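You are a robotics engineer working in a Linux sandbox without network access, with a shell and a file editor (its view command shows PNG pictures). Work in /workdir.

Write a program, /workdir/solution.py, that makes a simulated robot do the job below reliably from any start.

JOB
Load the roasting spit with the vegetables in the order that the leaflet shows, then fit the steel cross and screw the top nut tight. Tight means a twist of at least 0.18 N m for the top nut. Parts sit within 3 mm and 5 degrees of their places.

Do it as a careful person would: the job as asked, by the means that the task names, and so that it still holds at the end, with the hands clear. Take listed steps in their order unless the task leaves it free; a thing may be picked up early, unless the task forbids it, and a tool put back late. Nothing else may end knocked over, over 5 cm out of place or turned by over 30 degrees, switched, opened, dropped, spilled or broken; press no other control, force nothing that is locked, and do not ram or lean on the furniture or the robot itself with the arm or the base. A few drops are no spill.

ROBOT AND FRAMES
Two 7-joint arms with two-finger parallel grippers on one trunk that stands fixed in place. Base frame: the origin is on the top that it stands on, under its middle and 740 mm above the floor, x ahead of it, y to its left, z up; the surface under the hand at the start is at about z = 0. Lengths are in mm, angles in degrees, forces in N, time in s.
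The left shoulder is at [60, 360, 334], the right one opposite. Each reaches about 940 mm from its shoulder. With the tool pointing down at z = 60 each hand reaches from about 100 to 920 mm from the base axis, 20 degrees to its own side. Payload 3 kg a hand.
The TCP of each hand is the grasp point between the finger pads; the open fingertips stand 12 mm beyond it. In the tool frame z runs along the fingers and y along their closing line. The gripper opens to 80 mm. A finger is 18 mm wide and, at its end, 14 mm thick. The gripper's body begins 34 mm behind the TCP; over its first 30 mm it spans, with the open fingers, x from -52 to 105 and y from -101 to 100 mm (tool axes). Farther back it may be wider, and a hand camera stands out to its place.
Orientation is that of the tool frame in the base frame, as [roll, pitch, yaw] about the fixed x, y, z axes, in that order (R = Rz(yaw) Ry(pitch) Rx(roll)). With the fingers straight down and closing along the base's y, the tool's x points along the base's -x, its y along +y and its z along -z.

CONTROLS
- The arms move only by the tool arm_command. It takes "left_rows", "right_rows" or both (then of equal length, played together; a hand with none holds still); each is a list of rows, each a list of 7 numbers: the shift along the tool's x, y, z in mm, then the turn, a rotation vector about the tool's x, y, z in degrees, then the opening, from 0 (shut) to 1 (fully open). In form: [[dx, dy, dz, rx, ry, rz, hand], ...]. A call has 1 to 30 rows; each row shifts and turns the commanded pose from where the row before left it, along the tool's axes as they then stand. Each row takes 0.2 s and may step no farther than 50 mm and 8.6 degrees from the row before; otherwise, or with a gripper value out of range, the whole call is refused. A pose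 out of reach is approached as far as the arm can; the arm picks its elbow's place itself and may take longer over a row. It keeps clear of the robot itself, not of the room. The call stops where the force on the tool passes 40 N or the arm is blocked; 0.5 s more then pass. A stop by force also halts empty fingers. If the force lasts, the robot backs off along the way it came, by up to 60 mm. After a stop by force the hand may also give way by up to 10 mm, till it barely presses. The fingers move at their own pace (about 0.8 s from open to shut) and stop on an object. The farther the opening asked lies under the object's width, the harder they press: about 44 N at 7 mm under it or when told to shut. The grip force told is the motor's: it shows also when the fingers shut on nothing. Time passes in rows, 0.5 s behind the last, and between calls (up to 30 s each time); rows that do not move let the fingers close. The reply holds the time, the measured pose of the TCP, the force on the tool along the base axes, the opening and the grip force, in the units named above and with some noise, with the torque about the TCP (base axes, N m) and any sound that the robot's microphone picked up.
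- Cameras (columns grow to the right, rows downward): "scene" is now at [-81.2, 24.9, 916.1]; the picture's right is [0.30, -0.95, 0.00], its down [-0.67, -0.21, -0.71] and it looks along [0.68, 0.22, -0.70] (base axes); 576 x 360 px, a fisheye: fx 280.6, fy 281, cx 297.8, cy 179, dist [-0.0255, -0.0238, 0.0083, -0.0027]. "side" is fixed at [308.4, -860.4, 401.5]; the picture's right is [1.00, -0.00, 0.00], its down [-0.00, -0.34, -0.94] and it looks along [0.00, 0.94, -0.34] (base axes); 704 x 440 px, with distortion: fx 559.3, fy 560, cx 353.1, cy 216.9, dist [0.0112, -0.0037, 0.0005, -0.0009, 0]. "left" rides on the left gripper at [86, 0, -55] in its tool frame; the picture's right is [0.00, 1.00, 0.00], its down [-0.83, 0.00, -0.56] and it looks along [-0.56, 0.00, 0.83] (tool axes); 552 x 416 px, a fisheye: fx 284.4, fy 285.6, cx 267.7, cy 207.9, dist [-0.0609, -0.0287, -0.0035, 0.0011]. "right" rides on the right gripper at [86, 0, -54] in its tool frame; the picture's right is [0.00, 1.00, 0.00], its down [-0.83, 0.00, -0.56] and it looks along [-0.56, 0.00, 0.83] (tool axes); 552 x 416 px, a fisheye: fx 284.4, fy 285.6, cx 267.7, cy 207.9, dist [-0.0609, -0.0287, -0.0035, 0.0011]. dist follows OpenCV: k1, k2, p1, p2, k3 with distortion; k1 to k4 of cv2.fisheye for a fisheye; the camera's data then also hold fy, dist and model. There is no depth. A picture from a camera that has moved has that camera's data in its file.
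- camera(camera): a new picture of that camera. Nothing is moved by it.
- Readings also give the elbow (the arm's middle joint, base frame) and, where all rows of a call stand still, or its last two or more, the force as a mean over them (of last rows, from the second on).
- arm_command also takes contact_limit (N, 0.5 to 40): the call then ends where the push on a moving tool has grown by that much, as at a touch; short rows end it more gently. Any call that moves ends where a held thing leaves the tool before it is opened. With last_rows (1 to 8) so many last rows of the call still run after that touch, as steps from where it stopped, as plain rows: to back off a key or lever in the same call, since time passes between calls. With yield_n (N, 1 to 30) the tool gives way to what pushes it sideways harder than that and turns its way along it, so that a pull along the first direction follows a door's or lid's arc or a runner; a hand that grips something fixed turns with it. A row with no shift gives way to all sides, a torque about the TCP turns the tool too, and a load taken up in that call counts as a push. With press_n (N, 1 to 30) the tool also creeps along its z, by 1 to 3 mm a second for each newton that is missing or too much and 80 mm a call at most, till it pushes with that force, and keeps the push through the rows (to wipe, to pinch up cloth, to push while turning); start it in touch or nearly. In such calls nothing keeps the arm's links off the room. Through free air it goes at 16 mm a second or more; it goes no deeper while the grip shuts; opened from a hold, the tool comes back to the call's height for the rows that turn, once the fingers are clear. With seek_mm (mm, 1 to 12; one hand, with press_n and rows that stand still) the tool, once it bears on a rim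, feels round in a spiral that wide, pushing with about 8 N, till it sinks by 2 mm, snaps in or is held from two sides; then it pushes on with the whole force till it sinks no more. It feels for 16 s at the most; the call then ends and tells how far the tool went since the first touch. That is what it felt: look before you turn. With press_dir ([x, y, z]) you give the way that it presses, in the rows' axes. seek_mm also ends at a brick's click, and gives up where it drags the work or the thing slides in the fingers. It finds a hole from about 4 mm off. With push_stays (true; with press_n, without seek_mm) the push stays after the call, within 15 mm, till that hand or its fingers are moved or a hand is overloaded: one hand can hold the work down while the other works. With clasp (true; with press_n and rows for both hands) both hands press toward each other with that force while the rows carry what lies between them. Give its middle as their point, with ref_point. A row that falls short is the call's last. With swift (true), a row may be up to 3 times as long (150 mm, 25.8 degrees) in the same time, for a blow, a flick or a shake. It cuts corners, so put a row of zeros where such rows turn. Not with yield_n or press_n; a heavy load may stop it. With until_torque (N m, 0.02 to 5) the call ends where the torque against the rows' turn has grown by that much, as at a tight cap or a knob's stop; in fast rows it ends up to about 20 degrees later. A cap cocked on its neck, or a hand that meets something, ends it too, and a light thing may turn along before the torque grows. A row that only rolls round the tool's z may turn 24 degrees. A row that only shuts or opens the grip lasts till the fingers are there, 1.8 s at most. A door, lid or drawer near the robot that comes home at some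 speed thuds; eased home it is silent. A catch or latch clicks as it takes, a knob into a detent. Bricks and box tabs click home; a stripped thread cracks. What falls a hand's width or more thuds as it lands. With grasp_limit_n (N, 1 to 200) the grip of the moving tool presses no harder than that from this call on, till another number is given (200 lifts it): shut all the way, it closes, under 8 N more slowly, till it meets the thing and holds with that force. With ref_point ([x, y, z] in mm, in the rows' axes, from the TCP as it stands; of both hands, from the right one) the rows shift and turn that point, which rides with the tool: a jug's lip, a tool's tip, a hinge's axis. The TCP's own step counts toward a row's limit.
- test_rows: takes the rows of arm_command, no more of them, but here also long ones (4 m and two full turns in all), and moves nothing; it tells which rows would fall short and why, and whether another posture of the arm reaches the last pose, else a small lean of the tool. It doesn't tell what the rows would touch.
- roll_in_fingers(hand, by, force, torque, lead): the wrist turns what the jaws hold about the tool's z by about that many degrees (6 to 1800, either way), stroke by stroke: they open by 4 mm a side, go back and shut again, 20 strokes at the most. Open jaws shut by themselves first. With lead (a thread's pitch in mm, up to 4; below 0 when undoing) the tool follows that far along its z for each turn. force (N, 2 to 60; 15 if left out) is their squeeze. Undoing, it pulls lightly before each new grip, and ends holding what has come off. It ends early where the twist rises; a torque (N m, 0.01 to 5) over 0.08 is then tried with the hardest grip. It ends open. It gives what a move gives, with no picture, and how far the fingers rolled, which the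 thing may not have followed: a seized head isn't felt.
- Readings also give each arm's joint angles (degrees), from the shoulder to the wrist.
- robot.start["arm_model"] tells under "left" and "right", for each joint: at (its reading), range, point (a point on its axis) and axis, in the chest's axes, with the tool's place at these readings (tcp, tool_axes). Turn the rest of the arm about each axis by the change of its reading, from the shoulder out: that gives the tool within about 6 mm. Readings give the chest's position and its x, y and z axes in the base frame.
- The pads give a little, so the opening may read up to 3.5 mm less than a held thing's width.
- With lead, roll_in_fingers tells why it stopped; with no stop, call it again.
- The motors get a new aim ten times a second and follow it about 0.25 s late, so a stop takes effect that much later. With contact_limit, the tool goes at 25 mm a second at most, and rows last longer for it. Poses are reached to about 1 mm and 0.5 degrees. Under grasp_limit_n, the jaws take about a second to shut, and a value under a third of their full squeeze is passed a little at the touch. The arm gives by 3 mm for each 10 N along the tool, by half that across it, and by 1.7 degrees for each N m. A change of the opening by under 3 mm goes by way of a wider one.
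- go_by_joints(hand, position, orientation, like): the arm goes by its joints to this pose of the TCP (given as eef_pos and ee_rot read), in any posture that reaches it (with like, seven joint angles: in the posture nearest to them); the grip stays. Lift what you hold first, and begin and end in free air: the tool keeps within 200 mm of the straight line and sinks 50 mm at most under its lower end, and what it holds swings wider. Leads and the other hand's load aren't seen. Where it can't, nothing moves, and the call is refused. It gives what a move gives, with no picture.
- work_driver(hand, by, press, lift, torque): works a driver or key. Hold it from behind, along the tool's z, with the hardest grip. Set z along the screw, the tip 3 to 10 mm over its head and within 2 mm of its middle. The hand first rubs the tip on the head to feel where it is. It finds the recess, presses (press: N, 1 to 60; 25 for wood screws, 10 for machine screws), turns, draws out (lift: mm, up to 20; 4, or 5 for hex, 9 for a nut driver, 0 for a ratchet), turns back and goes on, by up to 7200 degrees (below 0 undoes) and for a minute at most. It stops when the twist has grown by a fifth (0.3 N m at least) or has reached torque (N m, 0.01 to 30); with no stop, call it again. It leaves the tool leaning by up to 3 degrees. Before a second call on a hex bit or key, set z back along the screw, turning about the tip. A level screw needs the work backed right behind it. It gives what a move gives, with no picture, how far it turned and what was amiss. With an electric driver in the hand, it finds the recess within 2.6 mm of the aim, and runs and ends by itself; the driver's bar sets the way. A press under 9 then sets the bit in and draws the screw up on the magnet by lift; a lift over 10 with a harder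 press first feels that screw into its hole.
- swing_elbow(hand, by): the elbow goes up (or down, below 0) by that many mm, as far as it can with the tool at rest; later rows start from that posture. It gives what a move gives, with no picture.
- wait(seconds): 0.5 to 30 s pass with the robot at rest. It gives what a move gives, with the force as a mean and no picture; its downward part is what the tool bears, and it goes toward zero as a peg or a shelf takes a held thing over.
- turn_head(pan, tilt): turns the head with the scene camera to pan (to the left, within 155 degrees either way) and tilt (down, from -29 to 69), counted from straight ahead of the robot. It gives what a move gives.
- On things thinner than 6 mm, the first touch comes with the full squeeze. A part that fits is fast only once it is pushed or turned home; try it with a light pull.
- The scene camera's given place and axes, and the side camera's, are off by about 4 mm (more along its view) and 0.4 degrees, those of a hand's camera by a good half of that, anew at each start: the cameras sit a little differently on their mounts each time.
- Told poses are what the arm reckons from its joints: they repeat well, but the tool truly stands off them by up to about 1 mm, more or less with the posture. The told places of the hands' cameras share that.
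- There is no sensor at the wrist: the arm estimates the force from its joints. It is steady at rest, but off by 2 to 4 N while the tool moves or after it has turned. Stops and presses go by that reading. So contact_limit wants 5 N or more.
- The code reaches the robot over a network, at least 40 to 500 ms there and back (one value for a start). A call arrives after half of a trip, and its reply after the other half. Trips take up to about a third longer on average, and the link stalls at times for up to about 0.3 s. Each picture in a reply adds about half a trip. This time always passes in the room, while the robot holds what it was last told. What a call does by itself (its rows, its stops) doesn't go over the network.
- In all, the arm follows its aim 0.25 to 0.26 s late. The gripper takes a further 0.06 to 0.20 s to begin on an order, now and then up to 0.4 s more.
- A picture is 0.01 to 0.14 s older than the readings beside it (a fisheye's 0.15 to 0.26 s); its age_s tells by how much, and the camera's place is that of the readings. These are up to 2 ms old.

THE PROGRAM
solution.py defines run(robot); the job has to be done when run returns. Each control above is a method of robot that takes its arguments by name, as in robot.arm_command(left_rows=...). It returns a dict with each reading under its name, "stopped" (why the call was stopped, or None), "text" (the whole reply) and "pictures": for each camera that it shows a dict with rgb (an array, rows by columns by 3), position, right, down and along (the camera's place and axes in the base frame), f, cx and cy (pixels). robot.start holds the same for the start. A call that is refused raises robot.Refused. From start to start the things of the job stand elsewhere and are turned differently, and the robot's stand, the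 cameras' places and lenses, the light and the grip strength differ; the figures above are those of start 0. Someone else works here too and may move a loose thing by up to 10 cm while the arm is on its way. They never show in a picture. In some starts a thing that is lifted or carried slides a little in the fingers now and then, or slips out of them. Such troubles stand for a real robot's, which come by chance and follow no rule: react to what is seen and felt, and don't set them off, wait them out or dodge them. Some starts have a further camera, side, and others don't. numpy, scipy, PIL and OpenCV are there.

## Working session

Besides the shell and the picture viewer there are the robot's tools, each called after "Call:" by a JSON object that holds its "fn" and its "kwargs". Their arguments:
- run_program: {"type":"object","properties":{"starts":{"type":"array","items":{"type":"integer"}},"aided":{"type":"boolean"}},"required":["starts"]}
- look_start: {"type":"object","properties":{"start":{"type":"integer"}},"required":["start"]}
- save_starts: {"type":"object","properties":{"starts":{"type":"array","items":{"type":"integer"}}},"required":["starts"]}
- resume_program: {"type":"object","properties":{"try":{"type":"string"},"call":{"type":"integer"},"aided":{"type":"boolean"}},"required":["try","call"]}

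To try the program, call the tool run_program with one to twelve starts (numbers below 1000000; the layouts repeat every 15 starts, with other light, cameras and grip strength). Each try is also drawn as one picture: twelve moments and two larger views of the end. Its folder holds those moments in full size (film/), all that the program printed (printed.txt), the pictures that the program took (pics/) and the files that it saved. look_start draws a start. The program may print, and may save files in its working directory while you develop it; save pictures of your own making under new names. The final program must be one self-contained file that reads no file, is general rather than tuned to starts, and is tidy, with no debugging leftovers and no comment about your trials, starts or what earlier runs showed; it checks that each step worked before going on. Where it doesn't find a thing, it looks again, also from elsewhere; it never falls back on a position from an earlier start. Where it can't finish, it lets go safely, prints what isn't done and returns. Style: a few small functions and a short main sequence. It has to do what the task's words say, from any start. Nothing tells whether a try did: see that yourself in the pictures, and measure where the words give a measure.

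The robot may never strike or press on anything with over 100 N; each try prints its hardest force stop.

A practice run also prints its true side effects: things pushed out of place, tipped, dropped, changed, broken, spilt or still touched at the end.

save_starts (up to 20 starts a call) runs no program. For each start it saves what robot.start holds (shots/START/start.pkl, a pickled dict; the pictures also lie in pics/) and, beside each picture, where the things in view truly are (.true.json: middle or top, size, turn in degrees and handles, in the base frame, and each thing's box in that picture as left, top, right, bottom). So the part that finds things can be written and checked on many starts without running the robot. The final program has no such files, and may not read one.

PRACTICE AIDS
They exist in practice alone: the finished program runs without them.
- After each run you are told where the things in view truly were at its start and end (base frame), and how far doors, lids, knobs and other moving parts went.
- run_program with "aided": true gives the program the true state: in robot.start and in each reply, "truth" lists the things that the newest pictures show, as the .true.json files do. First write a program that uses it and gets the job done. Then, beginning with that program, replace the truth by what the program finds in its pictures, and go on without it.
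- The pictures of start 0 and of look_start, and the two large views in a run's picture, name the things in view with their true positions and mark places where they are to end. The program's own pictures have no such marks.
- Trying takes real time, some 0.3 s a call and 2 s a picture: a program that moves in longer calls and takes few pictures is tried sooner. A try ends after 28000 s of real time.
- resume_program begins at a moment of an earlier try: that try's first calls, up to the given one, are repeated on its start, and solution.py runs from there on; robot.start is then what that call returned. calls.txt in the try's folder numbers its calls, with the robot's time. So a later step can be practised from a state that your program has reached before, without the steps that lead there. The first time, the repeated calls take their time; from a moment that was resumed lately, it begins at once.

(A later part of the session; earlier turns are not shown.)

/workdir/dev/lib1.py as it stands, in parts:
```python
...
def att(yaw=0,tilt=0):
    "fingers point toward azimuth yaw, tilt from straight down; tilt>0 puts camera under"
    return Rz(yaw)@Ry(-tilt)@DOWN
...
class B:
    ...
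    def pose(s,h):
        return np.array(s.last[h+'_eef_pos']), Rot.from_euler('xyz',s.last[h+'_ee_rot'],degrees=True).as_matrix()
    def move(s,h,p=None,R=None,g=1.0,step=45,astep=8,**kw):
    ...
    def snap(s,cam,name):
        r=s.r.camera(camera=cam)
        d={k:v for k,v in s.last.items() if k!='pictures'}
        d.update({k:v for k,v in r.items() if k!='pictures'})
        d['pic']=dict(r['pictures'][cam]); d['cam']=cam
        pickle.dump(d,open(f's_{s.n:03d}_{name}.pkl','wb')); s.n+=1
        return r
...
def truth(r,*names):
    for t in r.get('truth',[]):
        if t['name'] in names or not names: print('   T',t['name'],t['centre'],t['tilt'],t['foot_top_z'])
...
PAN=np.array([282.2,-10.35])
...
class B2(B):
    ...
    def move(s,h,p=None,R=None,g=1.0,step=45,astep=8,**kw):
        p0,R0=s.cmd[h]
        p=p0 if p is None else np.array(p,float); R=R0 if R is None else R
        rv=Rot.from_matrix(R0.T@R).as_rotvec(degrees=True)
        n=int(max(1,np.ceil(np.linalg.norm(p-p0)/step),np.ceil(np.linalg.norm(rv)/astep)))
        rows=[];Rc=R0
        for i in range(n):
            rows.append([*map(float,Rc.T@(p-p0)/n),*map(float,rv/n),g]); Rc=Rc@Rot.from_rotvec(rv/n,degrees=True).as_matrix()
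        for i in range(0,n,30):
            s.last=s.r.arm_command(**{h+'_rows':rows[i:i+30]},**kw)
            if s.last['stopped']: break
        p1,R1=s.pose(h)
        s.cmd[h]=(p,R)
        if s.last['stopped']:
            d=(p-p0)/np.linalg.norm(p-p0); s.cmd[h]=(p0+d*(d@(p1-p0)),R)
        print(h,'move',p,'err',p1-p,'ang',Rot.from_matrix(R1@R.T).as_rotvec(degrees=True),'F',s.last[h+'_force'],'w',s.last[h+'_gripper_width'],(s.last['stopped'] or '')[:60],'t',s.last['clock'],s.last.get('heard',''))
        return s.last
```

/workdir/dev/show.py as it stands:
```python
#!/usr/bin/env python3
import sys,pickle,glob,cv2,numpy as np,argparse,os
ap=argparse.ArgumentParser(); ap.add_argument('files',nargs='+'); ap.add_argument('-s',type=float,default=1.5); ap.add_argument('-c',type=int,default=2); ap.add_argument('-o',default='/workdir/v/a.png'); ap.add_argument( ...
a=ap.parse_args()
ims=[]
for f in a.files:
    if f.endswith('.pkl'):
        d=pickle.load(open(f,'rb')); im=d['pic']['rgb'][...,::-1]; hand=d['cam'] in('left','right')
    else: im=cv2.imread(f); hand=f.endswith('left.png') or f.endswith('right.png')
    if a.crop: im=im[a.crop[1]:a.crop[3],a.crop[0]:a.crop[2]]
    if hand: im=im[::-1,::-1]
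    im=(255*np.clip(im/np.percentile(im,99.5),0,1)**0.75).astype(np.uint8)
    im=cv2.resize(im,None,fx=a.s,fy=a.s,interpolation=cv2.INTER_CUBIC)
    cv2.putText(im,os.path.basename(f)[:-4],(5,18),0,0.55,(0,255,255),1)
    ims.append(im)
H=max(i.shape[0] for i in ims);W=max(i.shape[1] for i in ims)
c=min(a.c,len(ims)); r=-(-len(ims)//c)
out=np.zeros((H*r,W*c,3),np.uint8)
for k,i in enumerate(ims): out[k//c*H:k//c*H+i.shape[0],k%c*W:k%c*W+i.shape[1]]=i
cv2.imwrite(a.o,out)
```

Call:
{"fn": "resume_program", "kwargs": {"try": "004_start0", "call": 127, "aided": true}}

```text
start 0: the program ran to its end; ended at 300 s after 112 calls; force stops 2, the hardest at 40 N; side effects: none; picture: runs/005_start0/film.png
truly, at the start (base frame, mm): spit pan middle [282.0, -10.0, 88.0], turned -91.0 degrees; post sleeve middle [427.0, -395.0, 101.0], turned -88.0 degrees; skewer middle [423.0, -229.0, 81.0], turned -88.0 degrees; new potato middle [190.0, 220.0, 27.0], turned -108.0 degrees; carrot chunk middle [259.0, 194.0, 22.0], turned -108.0 degrees; red onion middle [329.0, 168.0, 25.0], turned -108.0 degrees; skewer middle [424.0, -269.0, 81.0], turned -88.0 degrees; red onion middle [347.0, 242.0, 25.0], turned -28.0 degrees; carrot chunk middle [278.0, 268.0, 22.0], turned -28.0 degrees; new potato middle [208.0, 294.0, 27.0], turned -28.0 degrees; skewer middle [425.0, -309.0, 81.0], turned -88.0 degrees; new potato middle [238.0, 365.0, 27.0], turned 52.0 degrees; carrot chunk middle [307.0, 338.0, 22.0], turned 52.0 degrees; red onion middle [376.0, 312.0, 25.0], turned 52.0 degrees; skewer middle [427.0, -349.0, 81.0], turned -88.0 degrees; red onion middle [395.0, 386.0, 25.0], turned 132.0 degrees
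truly, at the end (base frame, mm): spit pan middle [282.0, -10.0, 88.0], turned -91.0 degrees; post sleeve middle [283.0, -10.0, 79.0], turned -42.0 degrees; skewer middle [324.0, 30.0, 87.0], turned -87.0 degrees; new potato middle [223.0, 227.0, 27.0], turned -87.0 degrees; carrot chunk middle [242.0, 194.0, 23.0], turned -98.0 degrees; red onion middle [324.0, 30.0, 54.0], turned 2.0 degrees; skewer middle [242.0, 31.0, 87.0], turned -88.0 degrees; red onion middle [269.0, -76.0, 31.0], turned -53.0 degrees; carrot chunk middle [278.0, 268.0, 22.0], turned -28.0 degrees; new potato middle [208.0, 294.0, 27.0], turned -28.0 degrees; skewer middle [321.0, -52.0, 87.0], turned -88.0 degrees; new potato middle [238.0, 365.0, 27.0], turned 52.0 degrees; carrot chunk middle [307.0, 338.0, 22.0], turned 52.0 degrees; red onion middle [376.0, 312.0, 25.0], turned 52.0 degrees; skewer middle [241.0, -52.0, 87.0], turned -87.0 degrees; red onion middle [395.0, 386.0, 25.0], turned 132.0 degrees
62   0.7 ] ang [-0.38  0.47  6.8 ] F [-0.3, 0.1, -2.3] w 0.0  t 267.6 
[('skewer', [324.0, 30.0, 87.0], 0), ('skewer', [242.0, 31.0, 87.0], 0), ('skewer', [321.0, -52.0, 87.0], 1), ('skewer', [241.0, -52.0, 87.0], 1)]
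right move [320.19 -52.28 170.  ] err [ 59.41 -63.32  -0.5 ] ang [-0.38  0.47  6.8 ] F [1.0, -1.0, 2.8] w 0.0  t 271.0 
right move [320.19 -52.28 131.  ] err [ 58.81 -62.42  -0.2 ] ang [-0.45  0.4   6.8 ] F [-0.2, -0.8, -1.2] w 0.0  t 273.3 
grip 55.9 0.0 [0.0, -1.3, -1.3] [ 378.9 -114.7  130.8] 274.7 ['stops so far: 2, the hardest at 40 N']
right move [320.19 -52.28 215.  ] err [ 58.91 -62.42  -0.5 ] ang [-0.37  0.33  6.8 ] F [1.0, -0.7, -3.3] w 55.9  t 275.8 
[('spit pan', [282.0, -10.0, 88.0], 0), ('post sleeve', [283.0, -10.0, 79.0], 0), ('skewer', [324.0, 30.0, 87.0], 0), ('red onion', [324.0, 30.0, 54.0], 0), ('skewer', [242.0, 31.0, 87.0], 0), ('skewer', [321.0, -52.0, 87.0], 1), ('skewer', [241.0, -52.0, 87.0], 1)]
right move [238. 365. 215.] err [ 10.5 -75.2  -1.9] ang [-0.58  0.17  6.7 ] F [1.6, 0.4, -1.9] w 64.0  t 279.9 
right move [238. 365.  30.] err [  9.9 -75.6  81.3] ang [-0.23  0.28  6.7 ] F [2.9, 1.1, -0.9] w 64.0  t 281.6 
grip 0.0 34.1 [2.6, 0.2, -0.7] [248.2 289.3 111.3] 283.1 ['stops so far: 2, the hardest at 40 N']
right move [238. 365. 215.] err [ 11.3 -75.6  50.5] ang [-0.23  0.28  6.7 ] F [2.9, 2.5, -0.4] w 0.0  t 284.7 
right move [323.73  30.14 215.  ] err [ 49.57 -63.24  51.9 ] ang [-0.11  0.19  6.8 ] F [-0.2, 1.7, -0.9] w 0.0  t 289.5 
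right move [323.73  30.14 190.  ] err [ 49.27 -62.94  51.5 ] ang [-0.42  0.28  6.6 ] F [1.0, -1.6, -0.5] w 0.0  t 290.4 
[('skewer', [324.0, 30.0, 87.0], 0), ('skewer', [242.0, 31.0, 87.0], 0), ('skewer', [321.0, -52.0, 87.0], 1), ('skewer', [241.0, -52.0, 87.0], 1)]
right move [323.73  30.14 170.  ] err [ 49.47 -62.94  51.6 ] ang [-0.32  0.28  6.5 ] F [0.0, 1.8, -1.7] w 0.0  t 293.8 
right move [323.73  30.14 131.  ] err [ 49.27 -62.64  51.2 ] ang [-0.31  0.18  6.6 ] F [0.8, -0.8, 0.6] w 0.0  t 296.1 
grip 56.4 0.1 [0.4, -1.1, 0.7] [373.  -32.5 182.3] 297.5 ['stops so far: 2, the hardest at 40 N']
right move [323.73  30.14 215.  ] err [ 49.87 -62.74  51.1 ] ang [-0.21  0.09  6.6 ] F [-0.5, 1.3, -2.0] w 56.4  t 298.6 
[('spit pan', [282.0, -10.0, 88.0], 0), ('post sleeve', [283.0, -10.0, 79.0], 0), ('skewer', [324.0, 30.0, 87.0], 0), ('red onion', [324.0, 30.0, 54.0], 0), ('skewer', [242.0, 31.0, 87.0], 0), ('skewer', [321.0, -52.0, 87.0], 1), ('skewer', [241.0, -52.0, 87.0], 1)]
```

```bash
cd /workdir; R=runs/005_start0; cut -c1-260 $R/printed.txt | head -46
```

```text
right move [329. 168. 215.] err [-0.1 -0.1  0.1] ang [-0.06  0.13  0.1 ] F [-0.5, -4.3, 2.2] w 64.0  t 146.5 
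right move [329. 168.  28.] err [0.4 0.5 1.2] ang [ 0.13  0.06 -0.2 ] F [-0.6, -2.4, -0.2] w 64.0  t 148.2 
grip 39.4 43.8 [-0.1, -2.8, 1.2] [329.  168.3  28.8] 149.9 []
right move [329. 168. 215.] err [-0.3 -0.2  0.2] ang [ 0.13  0.06 -0.2 ] F [-0.2, -2.0, 0.0] w 39.4  t 151.6 
right move [323.73  30.14 215.  ] err [0.07 0.16 0.6 ] ang [ 0.2 -0.  -0.2] F [-1.1, -5.1, 0.9] w 39.4  t 156.6 
right move [323.73  30.14 190.  ] err [0.37 0.06 1.1 ] ang [0.1 0.1 0.2] F [-0.3, -5.6, 2.1] w 39.4  t 157.4 
[('skewer', [324.0, 30.0, 87.0], 0), ('red onion', [324.0, 30.0, 187.0], 0), ('skewer', [242.0, 31.0, 87.0], 0), ('skewer', [321.0, -52.0, 87.0], 1), ('skewer', [241.0, -52.0, 87.0], 1)]
right move [323.73  30.14 170.  ] err [0.47 0.46 0.  ] ang [-0.   0.1  0.2] F [-0.9, 2.0, -0.9] w 39.4  t 160.8 
right move [323.73  30.14 131.  ] err [0.27 0.76 0.2 ] ang [-0.   0.1  0.2] F [0.6, -0.9, -1.0] w 39.4  t 163.1 
grip 56.4 0.0 [0.1, -1.8, -0.8] [324.   30.8 131.3] 164.3 []
right move [323.73  30.14 215.  ] err [-0.13  0.16  0.2 ] ang [0.1 0.1 0.2] F [1.8, -1.4, -2.3] w 56.4  t 165.4 
[('spit pan', [282.0, -10.0, 88.0], 0), ('post sleeve', [282.0, -10.0, 79.0], 0), ('skewer', [324.0, 30.0, 87.0], 0), ('red onion', [324.0, 30.0, 54.0], 0), ('skewer', [242.0, 31.0, 87.0], 0), ('skewer', [321.0, -52.0, 87.0], 1), ('skewer', [241.0, -52.0, 87.0
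right move [190. 220. 215.] err [ 14.1 -20.3  -0.2] ang [-0.19  0.05 11.8 ] F [0.7, 1.1, 0.2] w 64.3  t 170.0 
right move [190. 220.  30.] err [ 16.3 -13.8  16.4] ang [ 0.36 -2.26 11.78] F [2.7, 1.2, 30.2] w 64.5  t 171.7 
grip 0.0 34.0 [2.5, 0.6, -2.1] [204.6 199.7  30.2] 173.1 []
right move [190. 220. 215.] err [ 14.4 -20.4   0.3] ang [ 0.02  0.1  11.9 ] F [0.8, 0.3, -1.1] w 0.0  t 174.8 
right move [241.01  31.18 215.  ] err [51.89 -6.18  0.1 ] ang [ 0.1   0.01 11.4 ] F [2.5, 4.5, -2.1] w 0.0  t 178.6 
right move [241.01  31.18 190.  ] err [52.29 -6.08 -0.3 ] ang [-0.1  -0.01 11.6 ] F [2.1, 2.8, -1.5] w 0.0  t 179.7 
[('skewer', [324.0, 30.0, 87.0], 0), ('skewer', [242.0, 31.0, 87.0], 0), ('skewer', [321.0, -52.0, 87.0], 1), ('skewer', [241.0, -52.0, 87.0], 1)]
right move [241.01  31.18 170.  ] err [51.49 -6.08 -0.5 ] ang [-0.1  -0.01 11.6 ] F [-1.6, 1.8, 0.5] w 0.0  t 183.2 
right move [241.01  31.18 131.  ] err [52.59 -5.58  9.6 ] ang [-0.21  0.08 11.6 ] F [2.1, 1.6, 0.3] w 0.0 stopped in row 8 (right hand): the force on the tool changed t 185.4 
grip 56.4 0.0 [-0.8, -0.1, -0.8] [293.1  25.4 140.9] 186.8 []
right move [241.01  31.18 215.  ] err [51.39 -5.98  0.2 ] ang [ 0.09  0.11 11.8 ] F [0.6, 0.9, -1.2] w 56.4  t 188.1 
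[('spit pan', [282.0, -10.0, 88.0], 0), ('post sleeve', [283.0, -10.0, 79.0], 0), ('skewer', [324.0, 30.0, 87.0], 0), ('red onion', [324.0, 30.0, 54.0], 0), ('skewer', [242.0, 31.0, 87.0], 0), ('skewer', [321.0, -52.0, 87.0], 1), ('skewer', [241.0, -52.0, 87.0
right move [347. 242. 215.] err [ 5.7 11.6  1. ] ang [ 0.1  -0.02 12.2 ] F [-1.5, -3.8, -0.3] w 64.3  t 191.9 
right move [347. 242.  28.] err [ 6.4 11.7  1. ] ang [ 0.19 -0.05 11.9 ] F [-1.6, -2.5, -0.6] w 64.3  t 193.6 
grip 36.5 44.2 [-1.9, -1.8, 0.1] [353.3 253.5  28.8] 194.8 []
right move [347. 242. 215.] err [ 6.4 10.8  0.7] ang [ 0.19 -0.05 11.9 ] F [-0.8, -1.9, -0.3] w 36.5  t 196.5 
right move [241.27 -52.74 215.  ] err [68.43 -4.36 -0.2 ] ang [-0.  -0.  11.6] F [-0.7, 0.1, -0.9] w 36.5  t 200.0 
right move [241.27 -52.74 190.  ] err [69.13 -4.46  0.3 ] ang [-0.08  0.06 11.8 ] F [0.6, -3.4, -0.1] w 36.5  t 201.0 
[('skewer', [324.0, 30.0, 87.0], 0), ('skewer', [242.0, 31.0, 87.0], 0), ('red onion', [303.0, -68.0, 186.0], 0), ('skewer', [321.0, -52.0, 87.0], 1), ('skewer', [241.0, -52.0, 87.0], 1)]
right move [241.27 -52.74 170.  ] err [69.43 -4.26  0.1 ] ang [-0.08  0.06 11.7 ] F [-0.7, 1.0, 1.0] w 36.5  t 204.5 
right move [241.27 -52.74 131.  ] err [68.83 -4.36 -0.8 ] ang [-0.08  0.06 11.7 ] F [-0.2, -1.8, -1.3] w 36.5  t 206.8 
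grip 56.4 0.0 [-0.3, -1.6, -1.6] [310.1 -57.1 130.3] 207.9 []
right move [241.27 -52.74 215.  ] err [68.63 -4.46 -0.4 ] ang [ 0.   0.  11.8] F [-0.2, 1.3, -2.3] w 56.4  t 209.1 
[('spit pan', [282.0, -10.0, 88.0], 0), ('post sleeve', [283.0, -10.0, 79.0], 0), ('skewer', [324.0, 30.0, 87.0], 0), ('red onion', [324.0, 30.0, 54.0], 0), ('skewer', [242.0, 31.0, 87.0], 0), ('skewer', [321.0, -52.0, 87.0], 1), ('skewer', [241.0, -52.0, 87.0
right move [208. 294. 215.] err [ 18.7 -81.5  -0.4] ang [-0.16  0.15  6.9 ] F [0.8, -1.1, -1.9] w 64.5  t 212.6 
right move [208. 294.  30.] err [ 18.9 -80.7  28.1] ang [0.05 0.51 7.  ] F [-1.3, -2.6, 1.4] w 68.6 stopped in row 5 (right hand): the force on the tool passed  t 214.4 
grip 0.0 31.9 [-0.5, -1.5, 1.0] [226.7 213.6  58.2] 215.8 ['stops so far: 1, the hardest at 40 N']
right move [208. 294. 215.] err [ 19.6 -80.9  -1. ] ang [-0.26  0.18  7.1 ] F [0.2, -0.2, -3.1] w 0.0  t 217.3 
right move [320.19 -52.28 215.  ] err [ 59.71 -64.52  -1.2 ] ang [0.05 0.36 7.  ] F [-1.1, -2.8, -1.4] w 0.0  t 221.3 
right move [320.19 -52.28 190.  ] err [ 59.71 -64.62  -0.5 ] ang [0.05 0.36 6.9 ] F [-0.4, -2.5, -1.5] w 0.0  t 222.2 
[('skewer', [324.0, 30.0, 87.0], 0), ('skewer', [242.0, 31.0, 87.0], 0), ('skewer', [321.0, -52.0, 87.0], 1), ('skewer', [241.0, -52.0, 87.0], 1)]
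right move [320.19 -52.28 170.  ] err [ 59.61 -64.72  -1.  ] ang [-0.02  0.28  6.9 ] F [-0.7, -0.3, 0.2] w 0.0  t 225.6 
right move [320.19 -52.28 131.  ] err [ 59.81 -64.82  -1.3 ] ang [-0.02  0.28  6.9 ] F [1.0, 0.6, -0.6] w 0.0  t 227.8 
grip 56.2 0.1 [0.9, 1.5, -1.2] [ 379.9 -117.1  129.6] 229.3 ['stops so far: 1, the hardest at 40 N']
```

View /workdir/runs/005_start0/film.png

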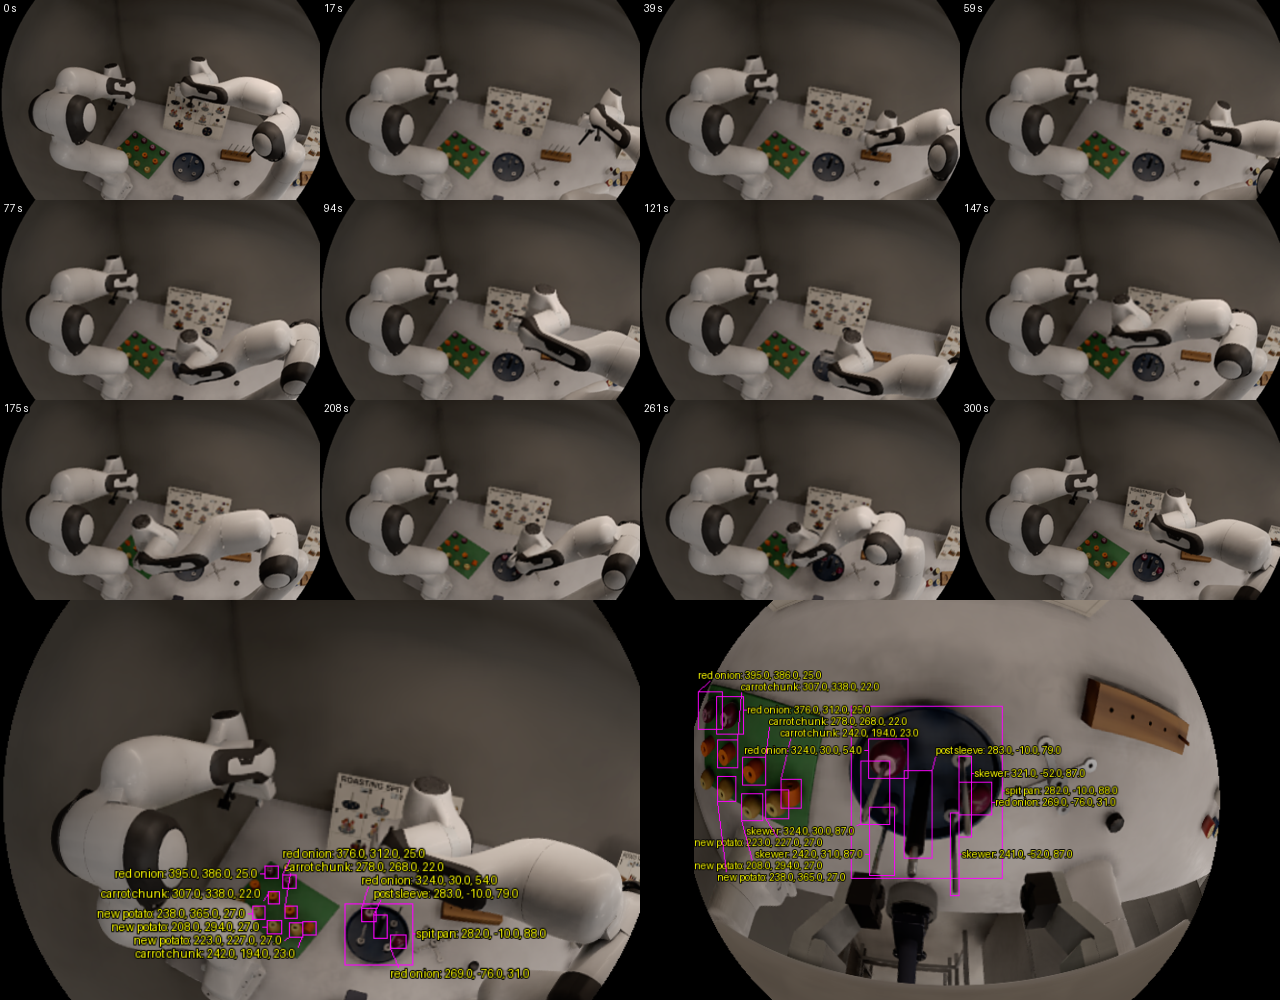

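```bash
cd /workdir; python3 - <<'E'
s=open('dev/lib1.py').read()
s=s.replace("""        print(h,'move',p,'err',p1-p,'ang',Rot""","""        if np.linalg.norm(p1-s.cmd[h][0])>3: s.cmd[h]=(p1,R1); print('RESYNC')
        extra(s.last)
        print(h,'move',p,'err',p1-p,'ang',Rot""")
s+='''
def extra(r):
    for l in r['text'].split('\\n'):
        k=l.split(':')[0]
        if not any(w in k for w in('clock','eef_pos','ee_rot','_force','mean force','_moment','_width','joint angles','_elbow','chest','head pan','allow a turn')): print('   >>',l)
'''
open('dev/lib1.py','w').write(s)
E
cat > dev/e5.py <<'E'
def lgrip(b,g,**kw):
    b.last=b.r.arm_command(left_rows=[[0,0,0,0,0,0,g]],**kw); print('grip',b.last['left_gripper_width'],b.last['left_grasp_force'],b.last['left_force'],b.pose('left')[0]); extra(b.last)
def run(robot):
    b=B2(robot); h='right'
    b.move(h,[324,30,215],att(180),.7)
    b.move(h,[190,220,215],att(70),.8); print(b.last['text'])
    b.move(h,[400,-100,250],att(70),.8)
    b.move(h,[400,-450,250],att(0),.8)
    h='left'; off=np.array([1.2,.6]); P=PAN+off
    C=np.array([294.9,-192.3])+off
    # eyes at 31.5 deg + k*90
    ya=31.5+45-180
    b.move(h,[400,100,260],att(-45),.6)
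    b.move(h,[*C,230],att(ya),.6); b.move(h,[*C,60],att(ya),.6); b.snap(h,'cross')
    b.move(h,[*C,19],att(ya),.6); lgrip(b,0); b.move(h,[*C,215],None,0)
    b.snap('side','cross')
    b.move(h,[*P,215],att(-90.73),0); b.move(h,[*P,199],None,0); robot.wait(seconds=.5); b.snap(h,'cross'); b.snap('side','cross')
    for z in range(196,163,-3):
        b.move(h,[*P,z],None,0,step=1.5,contact_limit=8)
        if b.last['stopped'] or b.last['left_force'][2]>10: break
    b.snap(h,'cross');b.snap('side','cross')
    lgrip(b,.6); b.move(h,[*P,230],None,.6); truth(b.snap(h,'cross'))
    N=np.array([233.6,-336])+off
    b.move(h,[*N,230],att(-90),.7); b.move(h,[*N,60],None,.7); robot.wait(seconds=.5);b.snap(h,'nut'); b.move(h,[*N,14],None,.7); lgrip(b,0)
    b.move(h,[*N,215],None,0); b.snap('side','nut'); b.move(h,[*P,215],None,0); b.move(h,[*P,195],None,0); robot.wait(seconds=.5); b.snap(h,'nut')
    b.move(h,[*P,180],None,0,step=1,contact_limit=5); b.snap(h,'nut'); b.snap('side','nut')
E
cat dev/lib1.py dev/e5.py > solution.py
```

```text
(no output)
```

Call:
{"fn": "resume_program", "kwargs": {"try": "004_start0", "call": 127, "aided": true}}

```text
start 0: the program ran to its end; ended at 190 s after 40 calls; force stops 0; side effects: sp pan is still touched; picture: runs/006_start0/film.png
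truly, at the start (base frame, mm): spit pan middle [282.0, -10.0, 88.0], turned -91.0 degrees; post sleeve middle [427.0, -395.0, 101.0], turned -88.0 degrees; skewer middle [423.0, -229.0, 81.0], turned -88.0 degrees; new potato middle [190.0, 220.0, 27.0], turned -108.0 degrees; carrot chunk middle [259.0, 194.0, 22.0], turned -108.0 degrees; red onion middle [329.0, 168.0, 25.0], turned -108.0 degrees; skewer middle [424.0, -269.0, 81.0], turned -88.0 degrees; red onion middle [347.0, 242.0, 25.0], turned -28.0 degrees; carrot chunk middle [278.0, 268.0, 22.0], turned -28.0 degrees; new potato middle [208.0, 294.0, 27.0], turned -28.0 degrees; skewer middle [425.0, -309.0, 81.0], turned -88.0 degrees; new potato middle [238.0, 365.0, 27.0], turned 52.0 degrees; carrot chunk middle [307.0, 338.0, 22.0], turned 52.0 degrees; red onion middle [376.0, 312.0, 25.0], turned 52.0 degrees; skewer middle [427.0, -349.0, 81.0], turned -88.0 degrees; red onion middle [395.0, 386.0, 25.0], turned 132.0 degrees
truly, at the end (base frame, mm): spit pan middle [282.0, -10.0, 88.0], turned -91.0 degrees; post sleeve middle [282.0, -10.0, 79.0], turned -43.0 degrees; skewer middle [324.0, 30.0, 87.0], turned -87.0 degrees; new potato middle [190.0, 220.0, 27.0], turned -108.0 degrees; carrot chunk middle [259.0, 194.0, 22.0], turned -108.0 degrees; red onion middle [329.0, 168.0, 25.0], turned -108.0 degrees; skewer middle [242.0, 31.0, 87.0], turned -88.0 degrees; red onion middle [347.0, 242.0, 25.0], turned -28.0 degrees; carrot chunk middle [278.0, 268.0, 22.0], turned -28.0 degrees; new potato middle [208.0, 294.0, 27.0], turned -28.0 degrees; skewer middle [322.0, -52.0, 87.0], turned -88.0 degrees; new potato middle [238.0, 365.0, 27.0], turned 52.0 degrees; carrot chunk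 middle [307.0, 338.0, 22.0], turned 52.0 degrees; red onion middle [376.0, 312.0, 25.0], turned 52.0 degrees; skewer middle [240.0, -51.0, 87.0], turned -87.0 degrees; red onion middle [395.0, 386.0, 25.0], turned 132.0 degrees
.5  t 172.6 
   T spit pan [282.0, -10.0, 88.0] 0 [0.0, 176.0]
   T post sleeve [282.0, -10.0, 79.0] 0 [12.0, 147.0]
   T skewer [324.0, 30.0, 87.0] 0 [12.0, 162.0]
   T new potato [190.0, 220.0, 27.0] 0 [8.0, 46.0]
   T carrot chunk [259.0, 194.0, 22.0] 0 [8.0, 36.0]
   T red onion [329.0, 168.0, 25.0] 0 [8.0, 42.0]
   T skewer [242.0, 31.0, 87.0] 0 [12.0, 162.0]
   T red onion [347.0, 242.0, 25.0] 0 [8.0, 42.0]
   T carrot chunk [278.0, 268.0, 22.0] 0 [8.0, 36.0]
   T new potato [208.0, 294.0, 27.0] 0 [8.0, 46.0]
   T skewer [322.0, -52.0, 87.0] 0 [12.0, 162.0]
   T new potato [238.0, 365.0, 27.0] 0 [8.0, 46.0]
   T carrot chunk [307.0, 338.0, 22.0] 0 [8.0, 36.0]
   T red onion [376.0, 312.0, 25.0] 0 [8.0, 42.0]
   T skewer [240.0, -51.0, 87.0] 0 [12.0, 162.0]
   T red onion [395.0, 386.0, 25.0] 0 [8.0, 42.0]
RESYNC
   >> left hand out of reach, approached as far as the arm can: row 7 (row 7: the arm would meet the other arm; short by 14.0 mm and 0.0 degrees)
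left move [ 234.8 -335.4  230. ] err [ 9.  53.8 -0.8] ang [ 0. -0. -0.] F [-0.5, 0.9, -1.1] w 55.6  t 174.8 
RESYNC
   >> left hand out of reach, approached as far as the arm can: row 3 (row 3: the arm would meet the robot's body; short by 18.0 mm and 0.0 degrees)
left move [ 234.8 -335.4   60. ] err [ 3.1 19.8 59.7] ang [0. 0. 0.] F [-1.0, 0.3, -0.6] w 55.6  t 176.4 
RESYNC
   >> left hand out of reach, approached as far as the arm can: row 1 (row 1: the arm would meet the robot's body; short by 36.0 mm and 0.0 degrees)
left move [ 234.8 -335.4   14. ] err [  3.1  19.9 105.6] ang [-0.1 -0.1  0.1] F [-0.7, 0.1, -0.4] w 55.6  t 178.6 
grip 0.0 30.3 [-0.6, 0.2, -0.5] [ 237.9 -315.5  119.6]
RESYNC
   >> left hand out of reach, approached as far as the arm can: row 2 (row 2: the arm would meet the other arm; short by 12.0 mm and 0.0 degrees)
left move [ 234.8 -335.4  215. ] err [  1.    8.  -43.1] ang [-0.1 -0.  -0. ] F [0.3, 0.3, -1.7] w 0.0  t 181.4 
left move [283.4   -9.75 215.  ] err [0.6  0.75 1.3 ] ang [-0.   0.1 -0.2] F [-0.8, -1.5, -1.9] w 0.0  t 184.2 
left move [283.4   -9.75 195.  ] err [1.   0.25 0.7 ] ang [ 0.2 -0.  -0.2] F [-0.3, -1.1, 0.5] w 0.0  t 185.0 
   >> stopped in row 10 (left hand): the force on the tool changed by as much as was asked; the commanded pose now lies on the row's line, as far along as the tool got
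left move [283.4   -9.75 180.  ] err [0.7  0.45 8.7 ] ang [ 0.1  0.1 -0.2] F [0.9, -0.5, 1.0] w 0.0 stopped in row 10 (left hand): the force on the tool changed t 189.0
```

```bash
cd /workdir; R=runs/006_start0; cut -c1-300 $R/printed.txt | head -75; dev/show.py $R/s_0*.pkl  -s 0.9 -c 3 -o v/a.png
```

```text
right move [324.  30. 215.] err [0.1 0.4 0.3] ang [-0.  0.  0.] F [0.4, -6.0, -0.2] w 55.9  t 144.4 
RESYNC
   >> right hand out of reach, approached as far as the arm can: row 13 (row 13: the arm would meet the other arm; short by 8.0 mm and 4.0 degrees)
right move [190. 220. 215.] err [ 14.8 -20.2   0.3] ang [-0.1   0.02 11.4 ] F [0.4, -5.3, -1.0] w 64.0  t 147.7 
clock: 147.7
left_eef_pos: [450.0, 449.7, 299.6]
left_ee_rot: [-180.0, 0.1, -180.0]
left_force: [2.0, -1.2, -0.3]
left_moment: [-0.12, 0.12, -0.12]
left_gripper_width: 79.9
left_grasp_force: 0.1
left_joint angles: [-16.1, -23.7, 3.0, 148.2, 1.5, 55.3, -14.1]
left_elbow: [12.0, 342.1, 657.0]
right_eef_pos: [204.8, 199.8, 215.3]
right_ee_rot: [180.0, -0.1, -98.6]
right_force: [0.4, -5.3, -1.0]
right_moment: [0.08, 0.09, -0.1]
right_gripper_width: 64.0
right_grasp_force: 0.0
right_joint angles: [57.2, 14.0, 18.9, 119.4, -6.1, 47.6, -1.7]
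right_elbow: [119.9, -218.2, 621.8]
right hand out of reach, approached as far as the arm can: row 13 (row 13: the arm would meet the other arm; short by 8.0 mm and 4.0 degrees)
right joints allow a turn about the tool's z of: [0.0, -110.0]
chest position: [0.1, 0.1, 334.0]
chest axes: [[1.0, 0.0, 0.0], [0.0, 1.0, 0.0], [0.0, 0.0, 1.0]]
head pan, tilt: [17.5, 44.4]
right move [ 400. -100.  250.] err [ 0.7  0.5 -0.4] ang [ 0.19 -0.07  0.7 ] F [0.2, -3.0, -0.8] w 64.0  t 150.1 
RESYNC
right move [ 400. -450.  250.] err [ 2.5  1.3 -2. ] ang [ 0.5 -0.1  0.2] F [1.2, 0.4, 0.6] w 64.0  t 152.5 
left move [400. 100. 260.] err [-0.3 -0.9 -0.3] ang [ 0.   -0.28  0.1 ] F [0.6, 1.8, 0.4] w 48.1  t 154.9 
left move [ 296.1 -191.7  230. ] err [ 0.4 -1.4 -1. ] ang [ 0.19 -0.05  0.1 ] F [-0.7, 0.8, -1.3] w 48.1  t 157.2 
left move [ 296.1 -191.7   60. ] err [ 0.9 -0.8 -0.2] ang [0.12 0.07 0.2 ] F [-0.5, 1.9, -1.1] w 48.1  t 158.6 
left move [ 296.1 -191.7   19. ] err [ 0.9 -0.3 -0.7] ang [ 0.1  -0.02  0.2 ] F [-1.4, 1.0, -0.6] w 48.1  t 159.7 
grip 27.5 43.6 [-1.8, 3.4, 3.8] [ 297.1 -191.9   18.8]
left move [ 296.1 -191.7  215. ] err [ 0.4  0.2 -0.6] ang [ 0.1  -0.02  0.2 ] F [-0.8, 1.4, -4.7] w 27.5  t 162.4 
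left move [283.4   -9.75 215.  ] err [ 0.4   0.35 -0.5 ] ang [-0.3  -0.2   0.13] F [-0.6, 0.3, -2.3] w 27.5  t 164.3 
left move [283.4   -9.75 199.  ] err [ 0.   -0.25 -1.  ] ang [0.   0.   0.03] F [-0.8, 1.3, -1.3] w 27.5  t 165.2 
left move [283.4   -9.75 196.  ] err [ 0.1  -0.55 -0.5 ] ang [-0.1   0.    0.13] F [0.3, 0.3, -2.1] w 27.5  t 167.8 
left move [283.4   -9.75 193.  ] err [ 0.2  -0.55 -0.2 ] ang [0.   0.   0.13] F [0.1, -0.5, -2.3] w 27.5  t 168.9 
   >> stopped in row 2 (left hand): the force on the tool changed by as much as was asked; the commanded pose now lies on the row's line, as far along as the tool got
left move [283.4   -9.75 190.  ] err [-0.2  -0.55  2.7 ] ang [0.   0.   0.13] F [0.1, -0.3, -3.0] w 27.5 stopped in row 2 (left hand): the force on the tool changed  t 170.2 
grip 47.5 0.0 [-0.1, -0.1, -1.4] [284.5 -10.1 192.5]
left move [283.4   -9.75 230.  ] err [-0.5  -0.25 -0.3 ] ang [-0.1   0.    0.13] F [-0.3, 0.0, -2.0] w 47.5  t 172.6 
   T spit pan [282.0, -10.0, 88.0] 0 [0.0, 176.0]
   T post sleeve [282.0, -10.0, 79.0] 0 [12.0, 147.0]
   T skewer [324.0, 30.0, 87.0] 0 [12.0, 162.0]
   T new potato [190.0, 220.0, 27.0] 0 [8.0, 46.0]
   T carrot chunk [259.0, 194.0, 22.0] 0 [8.0, 36.0]
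   T red onion [329.0, 168.0, 25.0] 0 [8.0, 42.0]
   T skewer [242.0, 31.0, 87.0] 0 [12.0, 162.0]
   T red onion [347.0, 242.0, 25.0] 0 [8.0, 42.0]
   T carrot chunk [278.0, 268.0, 22.0] 0 [8.0, 36.0]
   T new potato [208.0, 294.0, 27.0] 0 [8.0, 46.0]
   T skewer [322.0, -52.0, 87.0] 0 [12.0, 162.0]
   T new potato [238.0, 365.0, 27.0] 0 [8.0, 46.0]
   T carrot chunk [307.0, 338.0, 22.0] 0 [8.0, 36.0]
   T red onion [376.0, 312.0, 25.0] 0 [8.0, 42.0]
   T skewer [240.0, -51.0, 87.0] 0 [12.0, 162.0]
   T red onion [395.0, 386.0, 25.0] 0 [8.0, 42.0]
RESYNC
   >> left hand out of reach, approached as far as the arm can: row 7 (row 7: the arm would meet the other arm; short by 14.0 mm and 0.0 degrees)
left move [ 234.8 -335.4  230. ] err [ 9.  53.8 -0.8] ang [ 0. -0. -0.] F [-0.5, 0.9, -1.1] w 55.6  t 174.8 
RESYNC
   >> left hand out of reach, approached as far as the arm can: row 3 (row 3: the arm would meet the robot's body; short by 18.0 mm and 0.0 degrees)
left move [ 234.8 -335.4   60. ] err [ 3.1 19.8 59.7] ang [0. 0. 0.] F [-1.0, 0.3, -0.6] w 55.6  t 176.4 
RESYNC
   >> left hand out of reach, approached as far as the arm can: row 1 (row 1: the arm would meet the robot's body; short by 36.0 mm and 0.0 degrees)
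left move [ 234.8 -335.4   14. ] err [  3.1  19.9 105.6] ang [-0.1 -0.1  0.1] F [-0.7, 0.1, -0.4] w 55.6  t 178.6 
grip 0.0 30.3 [-0.6, 0.2, -0.5] [ 237.9 -315.5  119.6]
RESYNC
   >> left hand out of reach, approached as far as the arm can: row 2 (row 2: the arm would meet the other arm; short by 12.0 mm and 0.0 degrees)
left move [ 234.8 -335.4  215. ] err [  1.    8.  -43.1] ang [-0.1 -0.  -0. ] F [0.3, 0.3, -1.7] w 0.0  t 181.4 
left move [283.4   -9.75 215.  ] err [0.6  0.75 1.3 ] ang [-0.   0.1 -0.2] F [-0.8, -1.5, -1.9] w 0.0  t 184.2 
left move [283.4   -9.75 195.  ] err [1.   0.25 0.7 ] ang [ 0.2 -0.  -0.2] F [-0.3, -1.1, 0.5] w 0.0  t 185.0 
   >> stopped in row 10 (left hand): the force on the tool changed by as much as was asked; the commanded pose now lies on the row's line, as far along as the tool got
```

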